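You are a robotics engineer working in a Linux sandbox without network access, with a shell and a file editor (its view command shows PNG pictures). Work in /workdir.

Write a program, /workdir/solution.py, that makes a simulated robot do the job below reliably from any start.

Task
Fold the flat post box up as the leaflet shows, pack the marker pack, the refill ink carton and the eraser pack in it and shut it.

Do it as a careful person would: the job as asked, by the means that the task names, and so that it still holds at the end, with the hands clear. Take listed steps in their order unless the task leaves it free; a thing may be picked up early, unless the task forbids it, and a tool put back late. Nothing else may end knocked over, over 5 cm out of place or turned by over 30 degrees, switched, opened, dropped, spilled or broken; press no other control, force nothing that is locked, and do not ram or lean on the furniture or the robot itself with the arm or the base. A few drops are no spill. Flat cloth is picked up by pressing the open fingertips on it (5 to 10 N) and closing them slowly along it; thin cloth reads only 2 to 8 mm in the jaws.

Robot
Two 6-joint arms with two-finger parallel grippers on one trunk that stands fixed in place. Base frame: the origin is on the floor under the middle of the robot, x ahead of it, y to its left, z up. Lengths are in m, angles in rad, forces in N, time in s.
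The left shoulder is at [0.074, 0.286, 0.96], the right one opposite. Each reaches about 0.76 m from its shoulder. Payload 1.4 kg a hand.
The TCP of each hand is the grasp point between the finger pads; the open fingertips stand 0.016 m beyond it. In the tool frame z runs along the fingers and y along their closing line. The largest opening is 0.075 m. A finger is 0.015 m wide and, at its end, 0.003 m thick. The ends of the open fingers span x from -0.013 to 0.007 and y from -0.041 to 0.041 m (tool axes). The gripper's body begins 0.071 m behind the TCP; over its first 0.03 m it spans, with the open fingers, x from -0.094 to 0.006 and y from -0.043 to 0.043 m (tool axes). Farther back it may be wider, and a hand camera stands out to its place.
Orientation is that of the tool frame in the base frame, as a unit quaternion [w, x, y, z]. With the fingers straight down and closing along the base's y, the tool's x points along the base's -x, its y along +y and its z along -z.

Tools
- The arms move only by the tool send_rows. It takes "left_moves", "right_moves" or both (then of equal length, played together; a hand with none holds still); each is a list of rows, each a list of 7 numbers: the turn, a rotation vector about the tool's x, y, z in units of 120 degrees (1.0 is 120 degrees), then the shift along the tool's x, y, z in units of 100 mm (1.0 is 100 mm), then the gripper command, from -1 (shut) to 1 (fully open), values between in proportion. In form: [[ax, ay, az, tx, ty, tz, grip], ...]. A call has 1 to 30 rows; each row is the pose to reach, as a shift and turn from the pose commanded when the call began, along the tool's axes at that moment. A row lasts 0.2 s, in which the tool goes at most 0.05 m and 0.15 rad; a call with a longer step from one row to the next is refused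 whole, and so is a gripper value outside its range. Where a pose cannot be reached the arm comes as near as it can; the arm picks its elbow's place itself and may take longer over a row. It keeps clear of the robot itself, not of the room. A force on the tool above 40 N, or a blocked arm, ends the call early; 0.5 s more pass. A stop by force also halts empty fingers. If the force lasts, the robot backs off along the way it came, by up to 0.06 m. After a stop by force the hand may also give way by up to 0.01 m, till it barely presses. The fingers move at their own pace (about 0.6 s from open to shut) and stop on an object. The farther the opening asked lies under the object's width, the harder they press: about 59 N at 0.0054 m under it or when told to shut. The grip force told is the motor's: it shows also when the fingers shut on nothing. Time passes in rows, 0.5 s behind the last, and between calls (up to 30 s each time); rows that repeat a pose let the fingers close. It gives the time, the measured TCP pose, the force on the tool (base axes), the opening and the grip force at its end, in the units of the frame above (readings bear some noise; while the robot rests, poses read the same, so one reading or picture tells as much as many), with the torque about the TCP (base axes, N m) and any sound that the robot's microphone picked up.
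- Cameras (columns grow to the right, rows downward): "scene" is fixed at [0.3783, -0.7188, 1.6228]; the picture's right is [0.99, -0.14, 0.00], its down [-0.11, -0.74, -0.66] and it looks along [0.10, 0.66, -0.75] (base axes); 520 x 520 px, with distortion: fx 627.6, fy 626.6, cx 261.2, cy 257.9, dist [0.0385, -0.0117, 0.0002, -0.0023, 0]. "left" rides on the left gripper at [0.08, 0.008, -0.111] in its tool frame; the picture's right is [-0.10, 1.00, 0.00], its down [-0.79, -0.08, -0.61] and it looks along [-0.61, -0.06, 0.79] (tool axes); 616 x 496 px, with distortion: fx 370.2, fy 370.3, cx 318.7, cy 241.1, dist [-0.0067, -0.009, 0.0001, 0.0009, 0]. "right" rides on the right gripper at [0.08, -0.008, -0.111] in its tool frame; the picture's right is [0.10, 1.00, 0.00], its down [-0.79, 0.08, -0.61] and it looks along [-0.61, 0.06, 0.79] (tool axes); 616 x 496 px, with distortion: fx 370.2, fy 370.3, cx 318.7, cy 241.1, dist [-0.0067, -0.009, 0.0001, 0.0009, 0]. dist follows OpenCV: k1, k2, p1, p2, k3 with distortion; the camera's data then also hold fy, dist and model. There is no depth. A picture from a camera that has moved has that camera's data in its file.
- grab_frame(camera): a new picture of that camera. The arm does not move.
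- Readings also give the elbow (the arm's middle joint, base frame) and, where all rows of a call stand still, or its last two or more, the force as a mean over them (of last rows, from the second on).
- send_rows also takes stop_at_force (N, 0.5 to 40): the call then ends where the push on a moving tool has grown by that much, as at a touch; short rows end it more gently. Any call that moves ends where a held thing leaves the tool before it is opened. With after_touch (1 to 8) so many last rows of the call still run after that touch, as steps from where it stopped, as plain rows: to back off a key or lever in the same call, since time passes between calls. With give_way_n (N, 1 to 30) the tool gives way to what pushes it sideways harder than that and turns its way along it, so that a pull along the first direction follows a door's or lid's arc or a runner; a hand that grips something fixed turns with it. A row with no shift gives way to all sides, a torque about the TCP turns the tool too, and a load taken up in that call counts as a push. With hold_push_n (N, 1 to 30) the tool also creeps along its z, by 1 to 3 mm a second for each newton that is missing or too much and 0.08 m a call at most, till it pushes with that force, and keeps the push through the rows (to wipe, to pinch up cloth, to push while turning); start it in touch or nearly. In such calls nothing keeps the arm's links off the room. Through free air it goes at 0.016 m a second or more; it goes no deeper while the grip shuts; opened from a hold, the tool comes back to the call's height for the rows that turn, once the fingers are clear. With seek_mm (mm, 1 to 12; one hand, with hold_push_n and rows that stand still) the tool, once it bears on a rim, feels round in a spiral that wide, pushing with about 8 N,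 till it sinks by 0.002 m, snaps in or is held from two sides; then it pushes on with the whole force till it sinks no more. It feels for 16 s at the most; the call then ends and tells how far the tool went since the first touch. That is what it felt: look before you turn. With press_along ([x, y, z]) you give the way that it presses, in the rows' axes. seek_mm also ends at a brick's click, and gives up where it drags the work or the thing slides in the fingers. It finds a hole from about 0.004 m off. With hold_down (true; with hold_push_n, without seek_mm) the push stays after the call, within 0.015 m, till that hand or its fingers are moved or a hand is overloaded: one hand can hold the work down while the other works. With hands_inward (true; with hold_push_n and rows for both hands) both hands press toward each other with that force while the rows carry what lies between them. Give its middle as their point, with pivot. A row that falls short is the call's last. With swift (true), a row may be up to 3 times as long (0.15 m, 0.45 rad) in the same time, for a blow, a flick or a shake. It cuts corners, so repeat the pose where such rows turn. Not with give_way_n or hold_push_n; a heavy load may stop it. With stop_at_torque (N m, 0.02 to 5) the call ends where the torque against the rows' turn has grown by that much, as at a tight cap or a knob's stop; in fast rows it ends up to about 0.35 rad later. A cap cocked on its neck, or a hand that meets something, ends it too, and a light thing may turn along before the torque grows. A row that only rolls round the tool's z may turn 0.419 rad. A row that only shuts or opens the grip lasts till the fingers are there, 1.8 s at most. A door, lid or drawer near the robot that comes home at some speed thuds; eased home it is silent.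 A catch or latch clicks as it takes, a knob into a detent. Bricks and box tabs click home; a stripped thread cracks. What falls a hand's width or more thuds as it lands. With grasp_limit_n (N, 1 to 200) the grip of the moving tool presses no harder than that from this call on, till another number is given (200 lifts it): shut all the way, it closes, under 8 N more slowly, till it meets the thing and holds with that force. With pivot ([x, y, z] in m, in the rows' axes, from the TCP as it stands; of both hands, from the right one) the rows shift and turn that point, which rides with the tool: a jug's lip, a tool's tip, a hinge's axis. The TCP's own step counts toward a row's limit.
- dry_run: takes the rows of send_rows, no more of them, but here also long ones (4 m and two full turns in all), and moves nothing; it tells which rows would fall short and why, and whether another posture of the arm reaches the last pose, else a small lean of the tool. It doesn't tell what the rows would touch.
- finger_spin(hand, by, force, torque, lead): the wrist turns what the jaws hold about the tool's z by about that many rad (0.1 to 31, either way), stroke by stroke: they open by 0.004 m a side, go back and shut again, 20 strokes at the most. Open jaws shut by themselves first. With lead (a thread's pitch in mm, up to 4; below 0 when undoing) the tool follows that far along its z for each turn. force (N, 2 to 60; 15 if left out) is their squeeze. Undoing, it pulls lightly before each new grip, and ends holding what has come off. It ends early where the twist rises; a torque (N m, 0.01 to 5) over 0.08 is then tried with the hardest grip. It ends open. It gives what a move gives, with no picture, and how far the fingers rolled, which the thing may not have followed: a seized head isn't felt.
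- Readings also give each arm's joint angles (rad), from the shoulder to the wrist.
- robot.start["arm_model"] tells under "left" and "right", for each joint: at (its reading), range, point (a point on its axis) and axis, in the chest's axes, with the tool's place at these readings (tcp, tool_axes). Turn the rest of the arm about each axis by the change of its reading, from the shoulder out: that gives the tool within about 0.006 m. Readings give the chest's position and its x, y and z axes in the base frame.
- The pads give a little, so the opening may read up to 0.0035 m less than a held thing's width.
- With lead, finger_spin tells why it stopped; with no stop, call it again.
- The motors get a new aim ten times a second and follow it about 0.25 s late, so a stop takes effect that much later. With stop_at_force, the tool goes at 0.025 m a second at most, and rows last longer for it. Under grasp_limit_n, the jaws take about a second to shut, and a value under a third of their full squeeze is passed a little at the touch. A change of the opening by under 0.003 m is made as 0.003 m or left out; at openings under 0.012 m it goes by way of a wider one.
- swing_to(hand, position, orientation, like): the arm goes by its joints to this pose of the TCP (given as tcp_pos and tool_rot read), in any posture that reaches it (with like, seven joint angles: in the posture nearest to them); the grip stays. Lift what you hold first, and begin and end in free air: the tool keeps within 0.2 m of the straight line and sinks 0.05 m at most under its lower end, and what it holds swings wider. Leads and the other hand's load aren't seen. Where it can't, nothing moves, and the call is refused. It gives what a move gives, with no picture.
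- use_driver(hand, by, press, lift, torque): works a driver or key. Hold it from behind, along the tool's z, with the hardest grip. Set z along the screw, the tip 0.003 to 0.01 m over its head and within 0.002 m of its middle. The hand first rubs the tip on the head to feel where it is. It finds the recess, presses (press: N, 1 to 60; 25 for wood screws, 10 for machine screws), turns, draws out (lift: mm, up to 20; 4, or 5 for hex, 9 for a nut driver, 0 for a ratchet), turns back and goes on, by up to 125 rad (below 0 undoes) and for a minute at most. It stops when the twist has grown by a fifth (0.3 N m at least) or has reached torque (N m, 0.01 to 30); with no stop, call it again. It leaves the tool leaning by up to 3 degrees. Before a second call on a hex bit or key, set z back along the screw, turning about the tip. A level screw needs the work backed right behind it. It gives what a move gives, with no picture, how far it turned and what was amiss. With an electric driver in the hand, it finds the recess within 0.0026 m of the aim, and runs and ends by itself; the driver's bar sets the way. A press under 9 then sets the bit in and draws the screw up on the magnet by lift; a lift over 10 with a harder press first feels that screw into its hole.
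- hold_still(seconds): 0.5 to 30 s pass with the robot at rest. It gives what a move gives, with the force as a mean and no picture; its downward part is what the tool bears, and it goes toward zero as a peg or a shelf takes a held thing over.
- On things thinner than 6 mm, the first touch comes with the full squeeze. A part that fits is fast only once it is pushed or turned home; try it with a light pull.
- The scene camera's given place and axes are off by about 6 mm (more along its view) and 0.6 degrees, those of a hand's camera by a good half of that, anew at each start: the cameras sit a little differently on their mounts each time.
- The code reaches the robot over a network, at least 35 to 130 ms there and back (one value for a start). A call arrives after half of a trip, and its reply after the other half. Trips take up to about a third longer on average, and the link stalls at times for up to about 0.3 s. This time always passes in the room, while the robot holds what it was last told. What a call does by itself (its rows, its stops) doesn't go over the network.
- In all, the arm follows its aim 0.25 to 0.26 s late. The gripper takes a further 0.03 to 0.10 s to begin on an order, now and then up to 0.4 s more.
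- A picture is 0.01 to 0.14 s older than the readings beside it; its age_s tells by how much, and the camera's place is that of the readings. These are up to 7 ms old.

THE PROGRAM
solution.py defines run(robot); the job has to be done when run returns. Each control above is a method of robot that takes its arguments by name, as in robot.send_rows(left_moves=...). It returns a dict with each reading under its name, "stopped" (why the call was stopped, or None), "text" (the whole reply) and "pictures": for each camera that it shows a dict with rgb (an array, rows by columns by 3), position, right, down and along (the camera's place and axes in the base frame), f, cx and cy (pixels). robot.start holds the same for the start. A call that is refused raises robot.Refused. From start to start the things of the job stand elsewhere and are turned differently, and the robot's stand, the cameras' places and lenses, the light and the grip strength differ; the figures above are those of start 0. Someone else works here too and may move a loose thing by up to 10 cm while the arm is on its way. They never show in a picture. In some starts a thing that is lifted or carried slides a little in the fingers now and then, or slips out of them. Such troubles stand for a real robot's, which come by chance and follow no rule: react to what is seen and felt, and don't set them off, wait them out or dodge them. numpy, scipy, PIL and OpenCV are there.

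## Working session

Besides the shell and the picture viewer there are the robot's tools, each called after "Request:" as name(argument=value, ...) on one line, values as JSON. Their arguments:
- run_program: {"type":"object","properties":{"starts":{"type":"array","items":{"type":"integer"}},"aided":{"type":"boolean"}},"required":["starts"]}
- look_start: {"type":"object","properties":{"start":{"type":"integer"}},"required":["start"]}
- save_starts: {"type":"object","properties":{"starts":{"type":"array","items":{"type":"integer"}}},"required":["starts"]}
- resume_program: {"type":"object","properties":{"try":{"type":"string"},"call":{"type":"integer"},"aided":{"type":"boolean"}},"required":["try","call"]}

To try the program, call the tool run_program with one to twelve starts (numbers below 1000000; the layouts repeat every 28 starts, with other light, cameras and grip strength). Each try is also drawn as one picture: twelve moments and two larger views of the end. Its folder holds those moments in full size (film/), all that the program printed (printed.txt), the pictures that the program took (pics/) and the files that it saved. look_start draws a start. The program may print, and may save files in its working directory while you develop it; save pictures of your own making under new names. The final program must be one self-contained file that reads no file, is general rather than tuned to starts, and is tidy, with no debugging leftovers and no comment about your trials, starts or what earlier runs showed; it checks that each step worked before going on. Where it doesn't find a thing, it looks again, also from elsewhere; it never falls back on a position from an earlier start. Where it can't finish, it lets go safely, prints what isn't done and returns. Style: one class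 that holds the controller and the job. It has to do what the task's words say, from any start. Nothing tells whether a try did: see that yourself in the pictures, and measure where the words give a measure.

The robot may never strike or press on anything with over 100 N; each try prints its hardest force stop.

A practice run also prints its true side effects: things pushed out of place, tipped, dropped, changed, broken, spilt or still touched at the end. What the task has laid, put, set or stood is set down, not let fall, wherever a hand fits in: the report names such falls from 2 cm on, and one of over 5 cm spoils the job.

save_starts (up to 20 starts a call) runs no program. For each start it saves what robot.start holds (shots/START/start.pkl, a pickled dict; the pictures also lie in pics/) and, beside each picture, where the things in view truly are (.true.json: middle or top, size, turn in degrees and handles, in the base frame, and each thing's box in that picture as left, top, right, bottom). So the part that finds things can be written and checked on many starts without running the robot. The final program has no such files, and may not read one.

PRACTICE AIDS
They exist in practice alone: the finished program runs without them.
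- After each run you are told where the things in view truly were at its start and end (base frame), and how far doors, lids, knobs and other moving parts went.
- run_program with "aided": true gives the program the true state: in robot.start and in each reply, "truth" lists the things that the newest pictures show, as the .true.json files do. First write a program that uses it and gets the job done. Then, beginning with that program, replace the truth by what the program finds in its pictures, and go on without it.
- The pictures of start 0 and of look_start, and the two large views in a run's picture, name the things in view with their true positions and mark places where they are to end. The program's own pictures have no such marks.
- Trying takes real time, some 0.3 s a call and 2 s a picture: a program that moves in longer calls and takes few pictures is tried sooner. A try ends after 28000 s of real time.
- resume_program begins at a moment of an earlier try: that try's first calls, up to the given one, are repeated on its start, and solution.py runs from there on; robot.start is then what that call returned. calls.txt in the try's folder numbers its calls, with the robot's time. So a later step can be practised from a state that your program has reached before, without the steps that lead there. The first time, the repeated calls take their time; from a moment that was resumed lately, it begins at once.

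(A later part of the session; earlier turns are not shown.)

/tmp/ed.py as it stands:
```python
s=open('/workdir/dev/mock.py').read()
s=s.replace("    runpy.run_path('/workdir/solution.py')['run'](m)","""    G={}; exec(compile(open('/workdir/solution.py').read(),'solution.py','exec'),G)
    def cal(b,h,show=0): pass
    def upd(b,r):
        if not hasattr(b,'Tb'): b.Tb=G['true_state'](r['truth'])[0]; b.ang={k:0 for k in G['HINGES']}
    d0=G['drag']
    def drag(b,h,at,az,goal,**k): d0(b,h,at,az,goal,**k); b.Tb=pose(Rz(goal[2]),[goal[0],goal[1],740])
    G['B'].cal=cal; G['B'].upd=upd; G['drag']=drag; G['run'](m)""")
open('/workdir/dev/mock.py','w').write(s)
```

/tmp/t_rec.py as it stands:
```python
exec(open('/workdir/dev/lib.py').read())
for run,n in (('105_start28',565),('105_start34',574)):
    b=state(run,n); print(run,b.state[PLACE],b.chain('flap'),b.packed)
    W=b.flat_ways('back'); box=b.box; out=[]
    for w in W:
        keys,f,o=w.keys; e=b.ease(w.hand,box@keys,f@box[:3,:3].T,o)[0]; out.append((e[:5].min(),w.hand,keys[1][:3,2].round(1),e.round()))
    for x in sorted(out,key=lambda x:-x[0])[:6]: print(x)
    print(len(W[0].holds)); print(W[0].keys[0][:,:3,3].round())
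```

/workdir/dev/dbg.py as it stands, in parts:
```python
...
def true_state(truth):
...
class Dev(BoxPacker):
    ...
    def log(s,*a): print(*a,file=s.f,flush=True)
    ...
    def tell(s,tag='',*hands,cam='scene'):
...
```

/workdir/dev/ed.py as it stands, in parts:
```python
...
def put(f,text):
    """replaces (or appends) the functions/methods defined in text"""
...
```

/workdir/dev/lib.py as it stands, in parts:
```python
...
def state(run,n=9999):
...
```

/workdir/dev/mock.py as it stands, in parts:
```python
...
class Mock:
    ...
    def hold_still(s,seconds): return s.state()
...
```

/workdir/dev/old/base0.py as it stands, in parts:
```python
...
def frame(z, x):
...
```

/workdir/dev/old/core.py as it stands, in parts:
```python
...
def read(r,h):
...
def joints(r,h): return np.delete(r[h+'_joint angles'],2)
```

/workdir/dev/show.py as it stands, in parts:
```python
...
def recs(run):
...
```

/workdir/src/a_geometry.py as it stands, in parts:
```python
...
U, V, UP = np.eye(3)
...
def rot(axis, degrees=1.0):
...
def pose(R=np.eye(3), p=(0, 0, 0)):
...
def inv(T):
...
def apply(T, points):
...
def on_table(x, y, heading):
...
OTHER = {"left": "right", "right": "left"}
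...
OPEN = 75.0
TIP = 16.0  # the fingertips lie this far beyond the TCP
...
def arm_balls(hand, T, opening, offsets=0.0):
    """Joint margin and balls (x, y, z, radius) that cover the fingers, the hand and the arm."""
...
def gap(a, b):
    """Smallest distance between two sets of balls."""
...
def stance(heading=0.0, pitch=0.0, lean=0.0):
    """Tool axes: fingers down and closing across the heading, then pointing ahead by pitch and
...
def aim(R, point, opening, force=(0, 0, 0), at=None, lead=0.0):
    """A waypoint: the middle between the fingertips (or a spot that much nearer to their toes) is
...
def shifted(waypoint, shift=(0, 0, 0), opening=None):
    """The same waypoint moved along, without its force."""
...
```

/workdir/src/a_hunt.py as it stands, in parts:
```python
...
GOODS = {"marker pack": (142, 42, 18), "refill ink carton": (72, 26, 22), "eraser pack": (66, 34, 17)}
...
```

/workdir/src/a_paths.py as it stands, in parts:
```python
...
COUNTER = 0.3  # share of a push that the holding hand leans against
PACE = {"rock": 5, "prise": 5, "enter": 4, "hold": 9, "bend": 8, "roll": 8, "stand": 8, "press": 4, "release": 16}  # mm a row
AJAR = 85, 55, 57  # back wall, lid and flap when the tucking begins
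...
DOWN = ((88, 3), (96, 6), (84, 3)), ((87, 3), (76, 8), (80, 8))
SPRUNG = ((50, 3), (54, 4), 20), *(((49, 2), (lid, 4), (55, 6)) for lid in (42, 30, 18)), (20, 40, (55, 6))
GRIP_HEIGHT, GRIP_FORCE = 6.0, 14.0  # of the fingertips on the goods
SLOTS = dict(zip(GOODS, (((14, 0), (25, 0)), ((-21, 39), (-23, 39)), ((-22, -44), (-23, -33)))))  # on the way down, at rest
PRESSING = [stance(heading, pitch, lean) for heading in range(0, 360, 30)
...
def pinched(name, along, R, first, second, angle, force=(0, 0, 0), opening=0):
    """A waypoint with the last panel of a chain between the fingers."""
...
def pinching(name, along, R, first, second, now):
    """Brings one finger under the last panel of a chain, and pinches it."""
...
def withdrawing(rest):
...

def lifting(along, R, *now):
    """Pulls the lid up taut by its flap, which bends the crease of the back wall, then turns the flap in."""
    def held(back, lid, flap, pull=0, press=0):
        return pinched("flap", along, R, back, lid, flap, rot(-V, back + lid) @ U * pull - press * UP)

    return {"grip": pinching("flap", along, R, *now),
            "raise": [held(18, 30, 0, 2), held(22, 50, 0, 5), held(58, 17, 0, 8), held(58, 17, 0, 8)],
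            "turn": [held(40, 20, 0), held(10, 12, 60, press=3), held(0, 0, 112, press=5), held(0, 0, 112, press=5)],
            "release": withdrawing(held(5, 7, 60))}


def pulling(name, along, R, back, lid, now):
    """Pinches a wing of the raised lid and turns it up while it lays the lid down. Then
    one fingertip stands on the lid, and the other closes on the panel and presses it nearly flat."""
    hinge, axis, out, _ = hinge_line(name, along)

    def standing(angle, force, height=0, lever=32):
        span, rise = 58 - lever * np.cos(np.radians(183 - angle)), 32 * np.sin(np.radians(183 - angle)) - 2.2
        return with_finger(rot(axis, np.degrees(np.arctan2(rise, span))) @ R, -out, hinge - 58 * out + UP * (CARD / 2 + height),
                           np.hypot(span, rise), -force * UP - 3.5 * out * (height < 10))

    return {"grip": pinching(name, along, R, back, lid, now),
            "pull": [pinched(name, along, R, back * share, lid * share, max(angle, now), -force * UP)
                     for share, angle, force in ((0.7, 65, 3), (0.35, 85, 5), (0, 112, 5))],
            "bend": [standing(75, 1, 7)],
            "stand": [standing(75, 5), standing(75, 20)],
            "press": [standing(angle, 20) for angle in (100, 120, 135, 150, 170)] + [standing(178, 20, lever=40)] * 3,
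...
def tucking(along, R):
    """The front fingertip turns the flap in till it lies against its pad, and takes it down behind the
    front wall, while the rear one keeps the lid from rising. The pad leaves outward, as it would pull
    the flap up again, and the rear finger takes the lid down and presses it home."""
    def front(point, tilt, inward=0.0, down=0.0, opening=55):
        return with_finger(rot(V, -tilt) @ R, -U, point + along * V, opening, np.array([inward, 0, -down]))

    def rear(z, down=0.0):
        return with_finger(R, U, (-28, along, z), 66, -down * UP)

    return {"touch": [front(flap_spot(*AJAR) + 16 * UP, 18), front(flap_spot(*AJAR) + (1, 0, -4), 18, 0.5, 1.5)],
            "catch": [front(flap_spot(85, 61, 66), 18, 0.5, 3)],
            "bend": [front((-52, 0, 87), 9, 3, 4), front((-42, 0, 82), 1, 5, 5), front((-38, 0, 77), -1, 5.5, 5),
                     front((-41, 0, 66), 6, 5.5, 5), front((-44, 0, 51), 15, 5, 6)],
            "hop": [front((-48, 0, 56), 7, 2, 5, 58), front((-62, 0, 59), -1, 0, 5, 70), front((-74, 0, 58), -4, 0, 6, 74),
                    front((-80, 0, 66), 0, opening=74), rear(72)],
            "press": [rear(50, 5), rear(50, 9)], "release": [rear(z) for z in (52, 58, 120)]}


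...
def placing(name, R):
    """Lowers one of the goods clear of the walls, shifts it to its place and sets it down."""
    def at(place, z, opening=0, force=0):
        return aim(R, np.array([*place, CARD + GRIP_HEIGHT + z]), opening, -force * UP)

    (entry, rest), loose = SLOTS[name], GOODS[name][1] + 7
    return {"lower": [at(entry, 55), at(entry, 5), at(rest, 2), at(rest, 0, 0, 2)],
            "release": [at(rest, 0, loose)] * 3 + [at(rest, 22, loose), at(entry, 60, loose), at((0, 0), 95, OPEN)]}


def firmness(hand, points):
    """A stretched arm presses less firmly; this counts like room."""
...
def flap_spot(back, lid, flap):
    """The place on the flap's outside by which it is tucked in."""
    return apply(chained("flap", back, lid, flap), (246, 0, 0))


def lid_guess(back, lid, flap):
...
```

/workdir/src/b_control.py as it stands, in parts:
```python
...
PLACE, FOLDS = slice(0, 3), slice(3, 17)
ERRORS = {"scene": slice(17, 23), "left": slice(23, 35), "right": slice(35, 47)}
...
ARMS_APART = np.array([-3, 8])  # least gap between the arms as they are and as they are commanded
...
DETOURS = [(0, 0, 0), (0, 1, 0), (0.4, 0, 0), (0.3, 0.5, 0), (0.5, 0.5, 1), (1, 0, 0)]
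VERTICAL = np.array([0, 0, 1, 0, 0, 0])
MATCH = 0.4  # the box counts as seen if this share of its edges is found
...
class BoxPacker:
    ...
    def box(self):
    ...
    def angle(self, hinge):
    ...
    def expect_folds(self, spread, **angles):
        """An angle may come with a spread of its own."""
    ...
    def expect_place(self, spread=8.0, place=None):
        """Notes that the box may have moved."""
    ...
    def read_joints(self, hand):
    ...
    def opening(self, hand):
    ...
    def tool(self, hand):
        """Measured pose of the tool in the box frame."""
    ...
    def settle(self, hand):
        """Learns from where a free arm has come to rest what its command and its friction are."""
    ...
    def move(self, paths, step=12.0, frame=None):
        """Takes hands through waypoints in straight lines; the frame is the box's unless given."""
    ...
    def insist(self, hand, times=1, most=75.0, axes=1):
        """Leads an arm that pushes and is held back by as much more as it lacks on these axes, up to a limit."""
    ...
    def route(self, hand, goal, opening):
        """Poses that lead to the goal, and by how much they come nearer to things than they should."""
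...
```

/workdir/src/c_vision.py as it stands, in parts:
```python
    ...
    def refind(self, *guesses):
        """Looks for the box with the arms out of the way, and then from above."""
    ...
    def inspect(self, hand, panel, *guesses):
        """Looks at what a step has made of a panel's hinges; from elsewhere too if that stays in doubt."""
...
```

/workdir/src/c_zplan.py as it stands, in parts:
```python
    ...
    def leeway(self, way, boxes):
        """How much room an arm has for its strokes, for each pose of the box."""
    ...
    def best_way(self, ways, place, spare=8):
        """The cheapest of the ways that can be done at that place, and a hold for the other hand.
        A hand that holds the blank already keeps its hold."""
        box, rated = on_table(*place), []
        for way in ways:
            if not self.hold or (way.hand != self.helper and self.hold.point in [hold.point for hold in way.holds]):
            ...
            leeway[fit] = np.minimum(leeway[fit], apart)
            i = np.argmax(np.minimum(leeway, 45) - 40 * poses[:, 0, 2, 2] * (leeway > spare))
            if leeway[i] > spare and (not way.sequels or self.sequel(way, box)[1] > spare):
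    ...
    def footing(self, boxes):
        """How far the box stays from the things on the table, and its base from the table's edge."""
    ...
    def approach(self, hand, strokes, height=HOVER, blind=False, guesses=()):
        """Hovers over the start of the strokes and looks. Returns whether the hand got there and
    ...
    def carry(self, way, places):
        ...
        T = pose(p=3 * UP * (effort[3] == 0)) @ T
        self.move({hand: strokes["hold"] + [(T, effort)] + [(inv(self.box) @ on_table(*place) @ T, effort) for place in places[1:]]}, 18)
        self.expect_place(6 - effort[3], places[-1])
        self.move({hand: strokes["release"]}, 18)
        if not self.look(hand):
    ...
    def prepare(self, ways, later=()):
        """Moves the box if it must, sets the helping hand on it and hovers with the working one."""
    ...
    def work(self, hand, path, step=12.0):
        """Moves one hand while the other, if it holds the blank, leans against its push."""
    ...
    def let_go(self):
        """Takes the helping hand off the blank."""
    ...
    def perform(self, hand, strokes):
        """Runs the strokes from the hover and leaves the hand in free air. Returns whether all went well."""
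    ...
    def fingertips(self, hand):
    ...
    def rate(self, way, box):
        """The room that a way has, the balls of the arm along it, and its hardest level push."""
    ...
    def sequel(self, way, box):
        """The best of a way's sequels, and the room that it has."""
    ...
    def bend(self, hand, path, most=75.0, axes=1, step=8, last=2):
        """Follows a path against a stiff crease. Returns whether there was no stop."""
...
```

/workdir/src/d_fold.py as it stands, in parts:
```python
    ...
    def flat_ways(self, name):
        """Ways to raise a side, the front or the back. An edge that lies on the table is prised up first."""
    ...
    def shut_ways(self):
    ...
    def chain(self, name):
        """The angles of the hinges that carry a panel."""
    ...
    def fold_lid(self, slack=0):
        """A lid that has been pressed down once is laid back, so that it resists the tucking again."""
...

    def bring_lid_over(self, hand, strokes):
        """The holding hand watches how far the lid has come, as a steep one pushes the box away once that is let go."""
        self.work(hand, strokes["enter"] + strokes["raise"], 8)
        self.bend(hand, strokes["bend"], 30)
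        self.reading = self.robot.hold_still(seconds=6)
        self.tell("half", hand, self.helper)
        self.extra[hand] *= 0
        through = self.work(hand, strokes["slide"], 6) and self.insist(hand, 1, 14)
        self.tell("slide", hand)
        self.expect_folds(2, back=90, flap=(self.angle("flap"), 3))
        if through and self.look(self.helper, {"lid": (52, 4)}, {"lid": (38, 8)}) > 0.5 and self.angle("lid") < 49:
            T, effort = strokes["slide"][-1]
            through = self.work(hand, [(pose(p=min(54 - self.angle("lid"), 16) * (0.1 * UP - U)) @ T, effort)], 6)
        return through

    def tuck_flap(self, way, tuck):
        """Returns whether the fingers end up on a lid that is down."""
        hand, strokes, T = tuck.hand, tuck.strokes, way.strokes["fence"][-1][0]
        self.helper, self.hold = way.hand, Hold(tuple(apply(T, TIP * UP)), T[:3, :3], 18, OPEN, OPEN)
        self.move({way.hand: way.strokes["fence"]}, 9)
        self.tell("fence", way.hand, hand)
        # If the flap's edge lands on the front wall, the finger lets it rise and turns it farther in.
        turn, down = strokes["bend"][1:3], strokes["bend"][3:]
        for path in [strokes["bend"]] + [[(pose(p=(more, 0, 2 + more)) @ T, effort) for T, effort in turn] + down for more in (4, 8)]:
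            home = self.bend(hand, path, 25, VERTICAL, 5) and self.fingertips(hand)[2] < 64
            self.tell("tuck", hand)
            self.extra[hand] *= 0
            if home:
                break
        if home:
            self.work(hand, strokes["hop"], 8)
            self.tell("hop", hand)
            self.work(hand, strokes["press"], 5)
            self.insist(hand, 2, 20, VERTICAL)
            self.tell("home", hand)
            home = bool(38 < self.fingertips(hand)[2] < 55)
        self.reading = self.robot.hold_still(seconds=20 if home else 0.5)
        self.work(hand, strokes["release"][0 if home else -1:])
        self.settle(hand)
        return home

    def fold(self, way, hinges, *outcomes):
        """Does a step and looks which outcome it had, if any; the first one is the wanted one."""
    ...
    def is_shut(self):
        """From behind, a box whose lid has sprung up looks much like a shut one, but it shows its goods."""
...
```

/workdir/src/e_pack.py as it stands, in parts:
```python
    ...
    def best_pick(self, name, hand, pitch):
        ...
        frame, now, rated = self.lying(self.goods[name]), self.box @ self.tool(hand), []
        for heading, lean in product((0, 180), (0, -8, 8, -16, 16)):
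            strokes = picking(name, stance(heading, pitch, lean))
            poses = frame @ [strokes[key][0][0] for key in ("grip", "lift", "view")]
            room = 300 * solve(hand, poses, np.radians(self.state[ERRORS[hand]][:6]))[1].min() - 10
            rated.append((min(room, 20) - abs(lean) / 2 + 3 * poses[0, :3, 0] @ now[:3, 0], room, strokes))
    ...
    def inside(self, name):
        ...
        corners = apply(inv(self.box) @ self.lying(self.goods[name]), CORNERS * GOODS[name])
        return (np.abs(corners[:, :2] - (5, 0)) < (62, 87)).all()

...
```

```bash
cd /workdir; cat dev/show.py; cat dev/t_survey.py; python - <<'E'
import json
t=json.load(open('/workdir/shots/4/pics/000_scene.true.json'))['things']
for x in t:
    if 'flat post box:' not in x['name'] and len(x['name'])<30: print(x)
E
```

```text
"""show.py run n [n ...] : tiles recorded pictures (n+ : with overlay before the fit) into v/a.png"""
exec(open('/workdir/dev/lib.py').read())
def recs(run):
    run=sorted(glob.glob('/workdir/runs/%s*'%(run if run!='-' else '')))[-1]; return {r['n']:r for r in loadall(run+'/rec.pkl')}
def revive(r):
    b=BoxPacker.__new__(BoxPacker); b.__dict__.update(copy.deepcopy(r['vars'])); b.reading=r['reading']; p=dict(r['pic'],rgb=cv2.imdecode(r['pic']['rgb'],1)); p['shown']=b.unhidden(p,b.camera_pose(p)); return b,p
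if __name__=='__main__' and sys.argv[0].endswith('show.py'):
    P=recs(sys.argv[1]); ims=[]
    if len(sys.argv)<3: print(*['%d%s'%(n,r['pic']['camera'][0]) for n,r in P.items()])
    for a in sys.argv[2:]:
        b,p=revive(P[int(a.rstrip('+f'))])
        if a[-1]=='f': b.fit(p)
        ims.append(overlay(b,p) if a[-1] in '+f' else p['rgb'])
    if ims: tile(ims,2 if len(ims)<5 else 3,(616,496) if len(ims)<3 else (462,372))
"""survey on recorded pictures (a) or on the start pictures (b)"""
exec(open('/workdir/dev/show.py').read().split("if __name__")[0])
F='/tmp/survey.pkl'
if not os.path.exists(F):
    C=[]
    for d in sorted(glob.glob('/workdir/runs/*/rec.pkl')):
        if 'resumed' in open(d[:-7]+'log.txt').read(400) or os.path.getsize(d)<1.2e8: continue
        f=open(d,'rb'); R=[pickle.load(f) for _ in range(5)]; C.append((d.split('/')[-2],R))
    pickle.dump(C,open(F,'wb'))
exec(open('/workdir/dev/t_map.py').read().split('if __name')[0].split('\n',1)[1]); ims=[]
if sys.argv[1]=='a':
  for run,R in pickle.load(open(F,'rb')):
    b=revive(R[0])[0]; P=[]
    for r in (R[0],R[1],R[3],R[4]):
        c,p=revive(r); c.state=b.state.copy(); p['shown']=c.unhidden(p,c.camera_pose(p)); P.append(p); b.mount_error=c.mount_error
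    tp=[x for x in (true_state(r['truth'])[0] for r in R) if x is not None][0]; t=time.time()
    ok=b.find_blank(P); e=b.state[PLACE]-tp; e[2]=wrap(e[2]); print(run,ok,e.round(),'%.0fs'%(time.time()-t),flush=True)
    v,s=b.top_view(P); b.map_table(v,s,b.top_view(P[:2])[1]); im=mapview(b,v*(0.3+0.35*s[...,None]+0.35*b.top_view(P[:2])[1][...,None])); cv2.putText(im,run[-2:],(5,20),0,.7,(255,255,0),2); ims.append(im)
  tile(ims,4,(370,240))
else:
  exec(open('/workdir/dev/t_map.py').read().split('def mapview')[0].split('\n',1)[1])
  for n in range(28):
    S=Still(n); b=BoxPacker(S); S.grab_frame=lambda camera:S.start
    P=[b.grab(c) for c in ERRORS]; ok=b.find_blank(P); e=b.state[PLACE]-true_state(truths(n).values())[0]; e[2]=wrap(e[2]); print(n,ok,e.round(),flush=True)
{'name': 'flat post box', 'centre': [0.514, 0.118, 0.741], 'size': [0.183, 0.123, 0.003], 'yaw': 5.0, 'tilt': 0, 'foot_top_z': [0.74, 0.743], 'box': [217, 264, 329, 339]}
{'name': 'marker pack', 'centre': [0.581, -0.189, 0.758], 'size': [0.142, 0.042, 0.018], 'yaw': -55.0, 'tilt': 0, 'foot_top_z': [0.749, 0.767], 'box': [278, 159, 313, 208]}
{'name': 'flat post box inside', 'top': [0.514, 0.12, 0.743], 'size': [0.156, 0.086], 'yaw': 5.0}
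{'name': 'refill ink carton', 'centre': [0.499, -0.219, 0.76], 'size': [0.072, 0.026, 0.022], 'yaw': -62.0, 'tilt': 0, 'foot_top_z': [0.749, 0.771], 'box': [325, 169, 343, 198]}
{'name': 'eraser pack', 'centre': [0.448, -0.288, 0.757], 'size': [0.066, 0.034, 0.017], 'yaw': -50.0, 'tilt': 0, 'foot_top_z': [0.749, 0.766], 'box': [350, 158, 369, 184]}
{'name': 'flat post box left side', 'centre': [0.398, 0.108, 0.741], 'moves': 'turns', 'axis': [-0.09, 1.0, 0.0], 'pivot': [0.423, 0.111, 0.741], 'now': 0.0, 'shut_open': [90.0, 0.0], 'box': [315, 287, 353, 345]}
{'name': 'goods work board', 'centre': [0.51, -0.236, 0.744], 'size': [0.2, 0.26, 0.009], 'yaw': -57.0, 'tilt': 0, 'foot_top_z': [0.74, 0.749], 'box': [267, 148, 378, 222]}
{'name': 'flat post box left back ear', 'centre': [0.391, 0.193, 0.741], 'handles': [[0.399, 0.215, 0.741]], 'moves': 'turns', 'axis': [1.0, 0.09, 0.0], 'pivot': [0.393, 0.166, 0.741], 'now': 0.0, 'shut_open': [90.0, 0.0], 'box': [309, 337, 340, 371]}
{'name': 'flat post box left front ear', 'centre': [0.406, 0.021, 0.741], 'handles': [[0.418, 0.0, 0.741]], 'moves': 'turns', 'axis': [-1.0, -0.09, 0.0], 'pivot': [0.403, 0.05, 0.741], 'now': -0.0, 'shut_open': [90.0, 0.0], 'box': [330, 264, 355, 292]}
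{'name': 'flat post box left lid wing', 'centre': [0.395, 0.278, 0.741], 'handles': [[0.38, 0.288, 0.741]], 'moves': 'turns', 'axis': [-0.09, 1.0, 0.0], 'pivot': [0.413, 0.277, 0.741], 'now': 0.0, 'shut_open': [90.0, 0.0], 'box': [290, 365, 322, 421]}
{'name': 'flat post box back wall', 'centre': [0.506, 0.204, 0.741], 'moves': 'turns', 'axis': [1.0, 0.09, 0.0], 'pivot': [0.508, 0.18, 0.741], 'now': -0.0, 'shut_open': [90.0, 0.0], 'box': [208, 314, 314, 363]}
{'name': 'flat post box inner wall', 'centre': [0.526, -0.021, 0.741], 'handles': [[0.527, -0.037, 0.741]], 'moves': 'turns', 'axis': [-1.0, -0.09, 0.0], 'pivot': [0.524, 0.003, 0.741], 'now': -0.0, 'shut_open': [90.0, 0.0], 'box': [248, 230, 336, 264]}
{'name': 'flat post box front wall', 'centre': [0.521, 0.033, 0.741], 'moves': 'turns', 'axis': [-1.0, -0.09, 0.0], 'pivot': [0.519, 0.057, 0.741], 'now': -0.0, 'shut_open': [90.0, 0.0], 'box': [239, 247, 334, 285]}
{'name': 'flat post box wall top', 'centre': [0.524, 0.006, 0.741], 'moves': 'turns', 'axis': [-1.0, -0.09, 0.0], 'pivot': [0.523, 0.009, 0.741], 'now': -0.0, 'shut_open': [90.0, 0.0], 'box': [248, 245, 333, 266]}
{'name': 'flat post box lid', 'centre': [0.499, 0.284, 0.741], 'moves': 'turns', 'axis': [1.0, 0.09, 0.0], 'pivot': [0.504, 0.228, 0.741], 'now': -0.0, 'shut_open': [90.0, 0.0], 'box': [186, 337, 305, 425]}
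{'name': 'flat post box lid flap', 'centre': [0.493, 0.36, 0.741], 'handles': [[0.492, 0.372, 0.741]], 'moves': 'turns', 'axis': [1.0, 0.09, 0.0], 'pivot': [0.494, 0.34, 0.741], 'now': 0.0, 'shut_open': [90.0, 0.0], 'box': [186, 395, 285, 446]}
```

```bash
cd /workdir; cat > /tmp/t4.py <<'E'
exec(open('/workdir/dev/lib.py').read())
b=state('105_start32',13); print(b.state[PLACE], b.tray, b.state[ERRORS['left']][6:8], b.state[ERRORS['right']][6:8])
for name in ('left side','right side'):
  W=b.flat_ways(name); print(name)
  for x in range(420,541,20):
    row=[]
    for y in range(40,261,30):
        pl=np.array([x,y,95.4]); box=on_table(*pl); f=b.footing(box[None])[0]
        lw=max(b.leeway(w,box[None])[0] for w in W); best=-1
        if lw>0:
          for sp in (16,8,3,0):
            if b.best_way(W,pl,sp)[0]: best=sp; break
        row.append('%4d/%3d/%2d'%(f,lw,best))
    print(x,' '.join(row))
E
python /tmp/t4.py
```

```text
[520.6 116.5  95.4] [ 516. -248.   35.] [-2.8  0.3] [1.2 0.7]
left side
420   11/-32/-1   30/-32/-1   30/-31/-1   30/ -5/-1   30/ -7/-1   30/ -9/-1   30/-32/-1   30/-32/-1
440    0/-12/-1   25/-12/-1   48/-12/-1   50/-12/-1   50/-12/-1   50/-12/-1   50/-12/-1   50/-12/-1
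460    0/  8/ 3   14/  8/ 3   39/  8/ 3   69/  8/ 3   70/  8/ 3   70/  7/-1   70/  6/-1   70/  5/-1
480    0/ 27/ 8    8/ 24/ 3   36/ 19/ 0   68/ 15/-1   90/  9/-1   90/  7/-1   90/  6/-1   90/  4/-1
500    0/ 25/ 3    5/ 21/-1   30/ 16/-1   61/ 12/-1   88/  8/-1  110/  7/-1  110/  5/-1  110/  3/-1
520    0/ 23/ 0    5/ 17/-1   29/ 14/-1   60/ 10/-1   88/  7/-1  120/  5/-1  130/  4/-1  130/  2/-1
540    0/ 20/ 0    4/ 15/-1   29/ 13/-1   60/  7/-1   88/  6/-1  118/  4/-1  127/  3/-1  135/  1/-1
right side
420   11/-61/-1   30/-63/-1   30/-63/-1   30/-62/-1   30/-53/-1   30/ -6/-1   30/ -8/-1   30/-10/-1
440    0/-91/-1   25/-77/-1   48/-66/-1   50/-65/-1   50/-65/-1   50/  0/-1   50/ -2/-1   50/-12/-1
460    0/-122/-1   14/-109/-1   39/-98/-1   69/-90/-1   70/ -1/-1   70/ -3/-1   70/ -6/-1   70/-26/-1
480    0/-154/-1    8/-141/-1   36/-130/-1   68/ -6/-1   90/ -8/-1   90/ -1/-1   90/-20/-1   90/-41/-1
500    0/-185/-1    5/-173/-1   30/ -2/-1   61/ -4/-1   88/ -7/-1  110/-16/-1  110/-35/-1  110/-55/-1
520    0/-217/-1    5/  0/-1   29/ -2/-1   60/ -5/-1   88/-14/-1  120/-32/-1  130/-51/-1  130/-70/-1
540    0/  0/-1    4/ -2/-1   29/ -5/-1   60/-13/-1   88/-30/-1  118/-48/-1  127/-66/-1  135/-85/-1
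```

View /workdir/runs/105_start32/pics/007_scene.png

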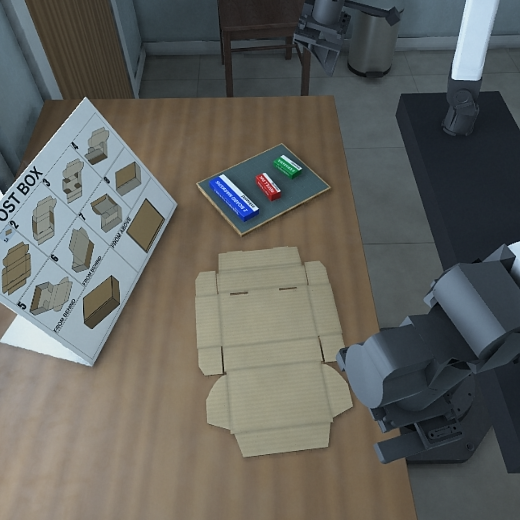

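```bash
cd /workdir; cat > /tmp/t4.py <<'E'
exec(open('/workdir/dev/show.py').read().split("if __name__")[0])
R=recs('105_start32')
for n,r in R.items():
    t=true_state(r['truth'])[0]
    if t is not None: print(n,t.round(),end=' | ')
print()
b=state('105_start32',46); b.reading=R[44]['reading']; print(b.n,b.state[PLACE],b.hold.point,b.hold.R[:,2],b.hold.R[:,0])
W=b.flat_ways('left side'); w,h=b.best_way(W,b.state[PLACE],-3); hand=w.hand
hover=shifted(next(iter(w.strokes.values()))[0],UP*55)
poses,lack=b.route(hand,b.box@hover[0],75); print(lack,len(poses))
oth=arm_balls('left',b.sent['left'],0)[1]
for T in poses:
    B=arm_balls(hand,T,44)[1]; D=np.linalg.norm(B[:,None,:3]-oth[None,:,:3],axis=2)-B[:,None,3]-oth[None,:,3]; print(T[:3,3].round(),round(D.min()),np.unravel_index(D.argmin(),D.shape))
box=b.box
for w in W:
    ease,balls,push=b.rate(w,box)
    if ease>0:
        holds=w.holds; balls=balls.reshape(2,-1,4)
        poses = box @ np.array([[pose(hold.R, hold.point + z * UP - TIP * hold.R[:, 2]) for z in (0, 70)] for hold in holds])
        e, helper = b.ease(OTHER[w.hand], poses, np.array([(-UP * hold.force - COUNTER*push, 0 * UP) for hold in holds]), 0)
        lw=np.min([e.min(1),firmness(OTHER[w.hand], poses[:, 0, :3, 3])],0); ap=(gap(helper[:, :, 0], balls[:, None]).T - ARMS_APART).min(1)
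        i=np.argsort(-np.minimum(lw,ap))[:3]; print(w.hand,w.keys[0][1][:3,3].round(),w.keys[0][1][:3,0].round(1),round(ease),[(round(lw[j]),round(ap[j]),np.array(holds[j].point[:2]),holds[j].R[:,2].round(1)) for j in i])
E
python /tmp/t4.py; grep -A3 -h "^47\|^ *47" runs/105_start32/calls.txt | cut -c1-600 | head -5
```

```text
3 [514. 118.  95.] | 6 [514. 119.  95.] | 9 [514. 119.  95.] | 10 [514. 119.  95.] | 11 [514. 119.  95.] | 14 [514. 118.  95.] | 18 [486. 118.  95.] | 20 [486. 118.  95.] | 24 [480. 118.  95.] | 26 [480. 118.  95.] | 30 [476. 118.  95.] | 32 [476. 118.  95.] | 36 [471. 118.  95.] | 38 [471. 118.  95.] | 42 [471. 111.  95.] | 44 [471. 111.  95.] | 51 [471. 111.  95.] | 53 [471. 111.  95.] | 55 [471. 111.  95.] | 62 [471. 111.  95.] | 64 [471. 111.  95.] | 66 [471. 111.  95.] | 73 [471. 110.  95.] | 75 [471. 110.  95.] | 
46 [471.7 102.1  95.1] (np.float64(20.0), np.float64(-58.5), 2.8) [-0.6 -0.1 -0.8] [ 0.3  0.9 -0.4]
0.00016640039814319607 22
[ 251. -528.  978.] 532 (np.int64(23), np.int64(22))
[ 278. -518.  974.] 531 (np.int64(23), np.int64(22))
[ 305. -505.  969.] 529 (np.int64(23), np.int64(22))
[ 330. -489.  964.] 527 (np.int64(23), np.int64(22))
[ 355. -469.  959.] 523 (np.int64(23), np.int64(22))
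[ 378. -446.  953.] 518 (np.int64(23), np.int64(22))
[ 400. -421.  947.] 512 (np.int64(23), np.int64(22))
[ 419. -392.  940.] 503 (np.int64(22), np.int64(21))
[ 435. -361.  933.] 491 (np.int64(22), np.int64(21))
[ 449. -328.  925.] 458 (np.int64(2), np.int64(17))
[ 459. -292.  917.] 416 (np.int64(4), np.int64(17))
[ 466. -255.  909.] 370 (np.int64(4), np.int64(17))
[ 469. -217.  901.] 323 (np.int64(4), np.int64(17))
[ 468. -177.  892.] 276 (np.int64(4), np.int64(17))
[ 462. -138.  882.] 230 (np.int64(4), np.int64(17))
[453. -98. 873.] 187 (np.int64(4), np.int64(17))
[439. -59. 863.] 141 (np.int64(16), np.int64(19))
[421. -21. 852.] 93 (np.int64(16), np.int64(19))
[399.  16. 842.] 51 (np.int64(16), np.int64(20))
[373.  50. 831.] 19 (np.int64(16), np.int64(20))
[344.  82. 820.] 8 (np.int64(16), np.int64(21))
[344.  82. 820.] 8 (np.int64(16), np.int64(21))
right [-39. 129.  25.] [-1.   0.1 -0. ] 20 [(21, 2, array([-10. , -58.5]), array([-0.6, -0.1, -0.8])), (18, -7, array([-10. , -33.5]), array([-0.5, -0. , -0.9])), (24, -10, array([-10. , -33.5]), array([-0.6, -0.1, -0.8]))]
right [-39. 129.  25.] [-1.   0.1 -0. ] 20 [(21, 2, array([-10. , -58.5]), array([-0.6, -0.1, -0.8])), (18, -7, array([-10. , -33.5]), array([-0.5, -0. , -0.9])), (24, -10, array([-10. , -33.5]), array([-0.6, -0.1, -0.8]))]
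left [-21. 129.  25.] [ 1.   0.1 -0. ] 17 [(8, -13, array([-50. , -33.5]), array([ 0.6, -0.1, -0.8])), (14, -23, array([-50. , -58.5]), array([ 0.5, -0.4, -0.8])), (-26, -7, array([-50. , -58.5]), array([ 0.6, -0.1, -0.8]))]
left [-21. 129.  25.] [ 1.   0.1 -0. ] 17 [(8, -11, array([-50. , -33.5]), array([ 0.6, -0.1, -0.8])), (14, -23, array([-50. , -58.5]), array([ 0.5, -0.4, -0.8])), (-26, -7, array([-50. , -58.5]), array([ 0.6, -0.1, -0.8]))]
left [-21. 129.  25.] [ 1.   0.1 -0. ] 17 [(8, -11, array([-50. , -33.5]), array([ 0.6, -0.1, -0.8])), (7, -13, array([-50. , -58.5]), array([ 0.4, -0.3, -0.9])), (12, -18, array([-50. , -33.5]), array([ 0.4, -0.3, -0.9]))]
right [ -9. 129.  25.] [-1.   0.1 -0. ] 15 [(22, 2, array([ 20. , -58.5]), array([-0.6, -0.1, -0.8])), (23, -10, array([ 20. , -58.5]), array([-0.6,  0. , -0.8])), (25, -10, array([ 20. , -33.5]), array([-0.6, -0.1, -0.8]))]
right [ -9. 129.  25.] [-1.   0.1 -0. ] 15 [(22, 2, array([ 20. , -58.5]), array([-0.6, -0.1, -0.8])), (23, -10, array([ 20. , -58.5]), array([-0.6,  0. , -0.8])), (25, -10, array([ 20. , -33.5]), array([-0.6, -0.1, -0.8]))]
left [  9. 129.  25.] [ 1.   0.1 -0. ] 13 [(-5, -9, array([-20. , -33.5]), array([ 0.6, -0.1, -0.8])), (10, -18, array([-20. , -58.5]), array([ 0.5, -0.4, -0.8])), (-9, -25, array([-20. , -33.5]), array([ 0.6,  0. , -0.8]))]
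left [  9. 129.  25.] [ 1.   0.1 -0. ] 13 [(-5, -4, array([-20. , -33.5]), array([ 0.6, -0.1, -0.8])), (10, -15, array([-20. , -58.5]), array([ 0.5, -0.4, -0.8])), (-18, -18, array([  0. , -33.5]), array([ 0.6, -0.1, -0.8]))]
left [  9. 129.  25.] [ 1.   0.1 -0. ] 13 [(-5, -4, array([-20. , -33.5]), array([ 0.6, -0.1, -0.8])), (-10, -13, array([-20. , -58.5]), array([ 0.4, -0.3, -0.9])), (9, -15, array([-20. , -33.5]), array([ 0.4, -0.3, -0.9]))]
left [ 39. 129.  25.] [ 1.   0.1 -0. ] 10 [(5, -18, array([ 10. , -58.5]), array([ 0.5, -0.4, -0.8])), (6, -23, array([ 10. , -58.5]), array([ 0.2, -0.4, -0.9])), (-26, -9, array([ 10. , -33.5]), array([ 0.6, -0.1, -0.8]))]
left [ 39. 129.  25.] [ 1.   0.1 -0. ] 10 [(5, -12, array([ 10. , -58.5]), array([ 0.5, -0.4, -0.8])), (2, -24, array([ 30. , -58.5]), array([ 0.5, -0.4, -0.8])), (-26, 2, array([ 10. , -33.5]), array([ 0.6, -0.1, -0.8]))]
left [ 39. 129.  25.] [ 1.   0.1 -0. ] 10 [(5, -12, array([ 10. , -58.5]), array([ 0.5, -0.4, -0.8])), (4, -15, array([ 10. , -33.5]), array([ 0.4, -0.3, -0.9])), (2, -24, array([ 30. , -58.5]), array([ 0.5, -0.4, -0.8]))]
47 160.6 s send_rows
48 165.7 s send_rows
49 168.9 s send_rows
50 173.7 s send_rows
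```

```bash
cd /workdir; cat > /tmp/e1.py <<'E'
import sys; sys.path.insert(0,'/workdir/dev')
from ed import *
put('src/d_fold.py','''
    def bring_lid_over(self, hand, strokes):
        """Leaves the hand bearing straight down on the lid, as any other push would slide the box once that is let go."""
        self.work(hand, strokes["enter"] + strokes["raise"], 8)
        self.bend(hand, strokes["bend"], 30)
        self.reading = self.robot.hold_still(seconds=6)
        self.tell("half", hand, self.helper)
        self.extra[hand] *= 0
        through = self.work(hand, strokes["slide"], 6) and self.insist(hand, 1, 14)
        self.tell("slide", hand)
        T = self.tool(hand)
        self.joints[hand], self.lag[hand], self.extra[hand] = self.read_joints(hand), np.zeros(6), np.zeros(6)
        return through and self.work(hand, [(T, aim(T[:3, :3], UP, 0, (-1, 0, -4))[1])])

    def catch_flap(self, way):
        """The hand that held the box takes the lid over by its flap. Returns the way in which it does."""
        self.tell("slid", way.hand, self.helper)
        before = self.fingertips(way.hand)
        self.let_go()
        self.expect_place(4, self.state[PLACE] + self.box[:3, :2] @ (self.fingertips(way.hand) - before)[:2] * 1.25)
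        self.log("box slid", self.state[PLACE])
        self.expect_folds(3, back=89, lid=44, flap=(self.angle("flap"), 6))  # so that the hand comes from well above
        tuck = self.sequel(way, self.box)[0]
        if not self.approach(tuck.hand, tuck.strokes, guesses=({"lid": (56, 3)}, {"lid": (49, 6)})):
            return None
        back, lid, flap = self.chain("flap")
        shift = flap_spot(back, min(lid, sum(AJAR[:2]) - back), flap) - flap_spot(*AJAR)
        self.move({tuck.hand: tuck.strokes["touch"]}, 6, self.box @ pose(p=shift))
        self.tell("touch", tuck.hand)
        self.move({tuck.hand: tuck.strokes["catch"]}, 4)
        self.tell("catch", tuck.hand)
        return tuck

    def shut(self):
        """One hand brings the lid over; the other holds the box, then tucks the flap in."""
        for _ in range(6):
            if self.chain("lid").sum() < 150:
                with suppress(RuntimeError):
                    self.fold_lid(6)
            way = self.prepare(self.shut_ways())
            self.log(self.n, "== shut")
            tuck = self.bring_lid_over(way.hand, way.strokes) and self.catch_flap(way)
            self.move({way.hand: way.strokes["leave"]}, 9)
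            if tuck and self.tuck_flap(way, tuck) and self.is_shut():
                return
            self.guesses = [lid_guess(*angles) for angles in ((*SPRUNG, DOWN[1]) if tuck else SPRUNG[1:])]
            self.refind(*self.guesses)
        raise RuntimeError("the lid does not stay shut")

    def fold_wing(self, way):
        """Jaws that have closed that far on a wing have bent it enough, so only its exact angle is in doubt."""
        through = self.perform(way.hand, dict(list(way.strokes.items())[:-1]))
        pressed = through and self.opening(way.hand) < 22
        if through:
            self.work(way.hand, way.strokes["release"], PACE["release"])
            self.settle(way.hand)
        outcomes = [(94, 2), (55, 8)] if pressed else [88, 25, self.angle(way.name)]
        self.inspect(way.hand, way.name, *({"back": 8, "lid": 12, way.name: angle} for angle in outcomes))
''')
E
sed -n 1,5p /dev/null; grep -h " press " runs/10[45]_start*/log.txt | sed 's/ F \[[^]]*\]//' | cut -c1-150 | head -50
```

```text
359 press l [182.2  50.2   6. ] w20/1N [298. 263.   3.] lw=172
397 press l [183.6 -44.4   5.1] w20/1N [530.  92. 160.] rw=172 lid=-0
396 press l [179.8  45.    7.1] w18/1N [288.  34.  18.] lid=0 lw=172
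430 press l [187.5 -65.6   8.2] w22/23N [285. 331.   7.] lid=0 rw=158
331 press l [187.5  58.1   5.9] w17/1N [404. 168.  74.] lw=172 lid=0
364 press l [174.9 -48.2   6.6] w17/2N [508.  98. 158.] lid=0 rw=172
422 press l [195.7  40.4   6.8] w17/1N [281. 285.  12.] lid=0 lw=172
459 press l [159.8 -50.4   4.2] w18/0N [503. 166. 145.] back=-0 rw=172 lid=0
345 press l [188.6  42.1   9.8] w20/1N [303. 267.   7.] lw=172
384 press l [175.5 -50.3   5.7] w19/13N [505. 118. 164.] rw=172
348 press l [173.8  49.2   5.1] w18/2N [558. 120. 126.] back=-0 lw=172
378 press l [173.1 -54.    6.2] w18/1N [532.  49. 162.] back=-0 rw=172 lid=-0
377 press l [179.2  56.    6.1] w18/1N [373. 204.   6.] lw=172
393 press l [175.1  61.4   6.8] w17/1N [373. 204.   6.] lw=172 lid=-0
431 press l [190.2 -53.7   5.3] w17/1N [525.  54. 163.] lid=-0 rw=172
403 press l [193.7  42.2   7.3] w17/2N [294. 263.  32.] lw=172
441 press l [168.4 -50.    7.2] w18/2N [501.  67. 164.] rw=172
350 press l [186.8  55.7   6.5] w17/2N [326. 267.  29.] lw=172
389 press l [179.2 -50.9   5.9] w18/1N [527.  71. 161.] lid=-0 rw=172
336 press l [178.8  56.8   4.2] w18/2N [379. 186.  26.] lw=172
373 press l [184.4 -45.3   5.4] w18/1N [528.  35. 158.] rw=172
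334 press l [194.3  53.6   6.6] w19/1N [290. 192.  22.] lw=172
372 press l [164.1 -56.3   6.9] w18/2N [491.  72. 155.] lid=0 rw=172
366 press l [166.9 -59.    6.5] w20/1N [574. -13. 151.] lid=0 rw=172
382 press l [166.4  49.2   6.2] w20/13N [576. -12. 150.] lw=171 lid=0
```

```bash
cd /workdir; python - <<'E'
s=open('/tmp/e1.py').read()
s=s[:s.index('    def fold_wing(self, way):')]+'''    def fold_wing(self, way):
        self.fold(way, ["back", "lid", way.name], (8, 12, (94, 2)), (8, 12, (50, 9)))
\'\'\')
'''
exec(s)
put('src/a_paths.py','''
def lifting(along, R, *now):
    """Pulls the lid up taut by its flap, which bends the crease of the back wall, then turns the flap in.
    A lid that stands up already is laid back straight away."""
    def held(back, lid, flap, pull=0, press=0):
        return pinched("flap", along, R, back, lid, flap, rot(-V, back + lid) @ U * pull - press * UP)

    if sum(now[:2]) > 75:
        rise = [held(35, 30, 50), held(20, 20, 70, press=2), held(8, 8, 96, press=3)]
    else:
        rise = [held(18, 30, 0, 2), held(22, 50, 0, 5), held(58, 17, 0, 8), held(58, 17, 0, 8), held(40, 20, 0), held(10, 12, 60, press=3)]
    return {"grip": pinching("flap", along, R, *now), "turn": rise + [held(0, 0, 112, press=5)] * 2,
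            "release": withdrawing(held(5, 7, 60))}


def picking(name, R, play):
    """Takes one of the goods across its width, in its own frame."""
    def at(z, opening):
        return aim(R, (GRIP_HEIGHT + z + abs(R[2, 1]) * wide / 2.5) * UP, opening)

    wide, pitch = GOODS[name][1] + play, -np.degrees(R[2, 0])
    lookout = np.array([np.sign(R[0, 0]) * (25 + 2.4 * pitch), -90 * R[1, 2], 80])
    return {"view": [aim(R @ rot(V, min(pitch, 28)), lookout, OPEN)],
            "reach": [at(66, OPEN), at(52, wide), at(0, wide)], "grip": [at(0, 0)] * 3 + [at(25, 0)],
            "lift": [at(55, 0), shifted(at(95, 0), R[:, 2] * (-100, -100, 0))]}
''')
sub('src/a_paths.py','[at(entry, 55), at(entry, 5), at(rest, 2), at(rest, 0, 0, 2)]','[at(entry, 55), at(entry, 13), at(rest, 11), at(rest, 0, 0, 2)]',
 '((-22, -44), (-23, -33))','((-22, -44), (-23, -36))','(246, 0, 0)','(251, 0, 0)',
 'front((-52, 0, 87), 9, 3, 4), front((-42, 0, 82), 1, 5, 5), front((-38, 0, 77), -1, 5.5, 5)','front((-56, 0, 86), 9, 3, 4), front((-47, 0, 81), 1, 5, 5), front((-39, 0, 77), -1, 5.5, 5)')
sub('src/e_pack.py','''        for heading, lean in product((0, 180), (0, -8, 8, -16, 16)):
            strokes = picking(name, stance(heading, pitch, lean))
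            poses = frame @ [strokes[key][0][0] for key in ("grip", "lift", "view")]
''','''        boxed = (np.abs(apply(inv(self.box), frame[:3, 3])[:2]) < (62, 92)).all()
        for heading, lean in product((0, 180), (0,) if boxed else (0, -8, 8, -16, 16)):
            strokes = picking(name, stance(heading, pitch, lean), 9 if boxed else 22)
            poses = frame @ [strokes[key][-1][0] for key in ("reach", "lift", "view")]
''','< (62, 87)','< (62, 84)')
sub('src/c_zplan.py','''for place in places[1:]]}, 18)
''','''for place in places[1:]]}, 18)
        self.insist(hand, 2, 30, LEVEL)
''','''            i = np.argmax(np.minimum(leeway, 45) - 40 * poses[:, 0, 2, 2] * (leeway > spare))''','''            i = np.argmax(np.minimum(leeway, 45) - 40 * poses[:, 0, 2, 2] * (leeway > max(spare, 6)))''')
sub('src/b_control.py','VERTICAL = np.array([0, 0, 1, 0, 0, 0])','VERTICAL, LEVEL = np.array([(0, 0, 1, 0, 0, 0), (1, 1, 0, 0, 0, 0)])')
E
cat > /tmp/t4.py <<'E'
exec(open('/workdir/dev/lib.py').read())
b=state('105_start32',13)
W=b.flat_ways('left side')+b.flat_ways('right side')
for h in (50,65,80,110,125,140):
  print('heading',h)
  for x in range(420,521,25):
    row=[]
    for y in range(90,291,50):
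        pl=np.array([x,y,h]); box=on_table(*pl); f=b.footing(box[None])[0]; best=-1
        if f>8:
          for sp in (16,8,3):
            w=b.best_way(W,pl,sp)[0]
            if w: best=sp; break
        row.append('%2d%s'%(best,w.name[0]+w.hand[0] if best>0 else '  '))
    print(x,' '.join(row),end=' | ')
  print()
E
python /tmp/t4.py; python /tmp/t_rec.py
```

```text
heading 50
420  3ll  3ll  8ll -1   -1   | 445  3ll  3ll  3ll  3ll -1   | 470  3ll  3ll  8ll  3ll -1   | 495  3ll  3ll  3ll  3ll -1   | 520  3ll  3ll  3ll -1   -1   | 
heading 65
420 -1   -1   -1   -1   -1   | 445  3ll  3ll  3ll -1   -1   | 470  3ll  3ll  3ll  3ll -1   | 495  3ll  3ll  3ll -1   -1   | 520  3ll  3ll -1   -1   -1   | 
heading 80
420 -1   -1   -1   -1   -1   | 445 -1   -1   -1   -1   -1   | 470  3ll  3ll  3ll -1   -1   | 495  3ll  3ll -1   -1   -1   | 520 -1   -1   -1   -1   -1   | 
heading 110
420 -1   -1   -1   -1   -1   | 445  3lr  3lr  8lr -1   -1   | 470  3lr  8lr  3lr -1   -1   | 495  3lr  3lr -1   -1   -1   | 520  3lr -1   -1   -1   -1   | 
heading 125
420  3lr  3lr  8rl  8rl -1   | 445  3lr  3lr -1   -1   -1   | 470  3lr -1   -1   -1   -1   | 495 -1   -1   -1   -1   -1   | 520 -1   -1   -1   -1   -1   | 
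heading 140
420 16rl 16rl 16rl  8rl  3rl | 445  3lr  8rl 16rl  8rl -1   | 470  3lr -1   -1   -1   -1   | 495 -1   -1   -1   -1   -1   | 520 -1   -1   -1   -1   -1   | 
105_start28 [451.3 -90.  104.1] [50.3 54.  38.1] {'marker pack', 'eraser pack', 'refill ink carton'}
(np.float64(37.39446169453862), 'right', array([ 0.4, -0.6, -0.6]), array([ 47.,  46.,  46.,  43.,  37.,  32.,  27., -12.,  -5.]))
(np.float64(35.978017772701904), 'right', array([ 0.5, -0.4, -0.7]), array([ 46.,  45.,  45.,  41.,  36.,  31.,  27., -66., -80.]))
(np.float64(33.30834956988099), 'right', array([ 0.4, -0.6, -0.6]), array([49., 49., 48., 42., 33., 30., 32., 17.,  8.]))
(np.float64(32.044417166406326), 'right', array([ 0.6, -0.1, -0.8]), array([  42.,   42.,   42.,   38.,   32.,   28.,   24., -108., -139.]))
(np.float64(30.301904489676062), 'right', array([ 0.5, -0.4, -0.7]), array([  42.,   41.,   41.,   37.,   30.,   26.,   22., -111., -121.]))
(np.float64(28.60209607929317), 'right', array([ 0.5, -0.4, -0.7]), array([ 48.,  48.,  47.,  42.,  29.,  24.,  23., -24., -41.]))
32
[[ -3. -45. 251.]
 [ -3. -45. 196.]
 [ 41. -45. 181.]
 [132. -45. 169.]
 [179. -45. 129.]
 [203. -45.  77.]
 [208. -45.  39.]
 [233. -45.  68.]
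 [251. -36. 124.]]
105_start34 [ 372.1 -155.7  456.9] [51.6 53.6 27.2] {'marker pack', 'eraser pack', 'refill ink carton'}
(np.float64(37.55129106399496), 'right', array([ 0.6, -0.1, -0.8]), array([ 48.,  47.,  47.,  45.,  38.,  29.,  27., -52., -86.]))
(np.float64(36.19784862846744), 'right', array([ 0.6, -0.1, -0.8]), array([  44.,   44.,   44.,   41.,   36.,   32.,   29.,  -67., -100.]))
(np.float64(34.835137022204755), 'right', array([ 0.5, -0.4, -0.7]), array([49., 49., 48., 46., 35., 31., 30., 14., -4.]))
(np.float64(22.65630859316653), 'right', array([ 0.6, -0.1, -0.8]), array([ 49.,  49.,  43.,  38.,  23.,  11.,  10.,   7., -95.]))
(np.float64(22.223952984468472), 'right', array([ 0.4, -0.6, -0.6]), array([49., 42., 36., 29., 22., 20., 24., 20.,  2.]))
(np.float64(17.93559001143353), 'right', array([ 0.5, -0.4, -0.7]), array([49., 45., 37., 31., 18., 13., 12., 11.,  3.]))
32
[[  3. -45. 257.]
 [  3. -45. 202.]
 [ 38. -45. 182.]
 [132. -45. 169.]
 [179. -45. 129.]
 [203. -45.  77.]
 [208. -45.  39.]
 [233. -45.  68.]
 [251. -36. 124.]]
```

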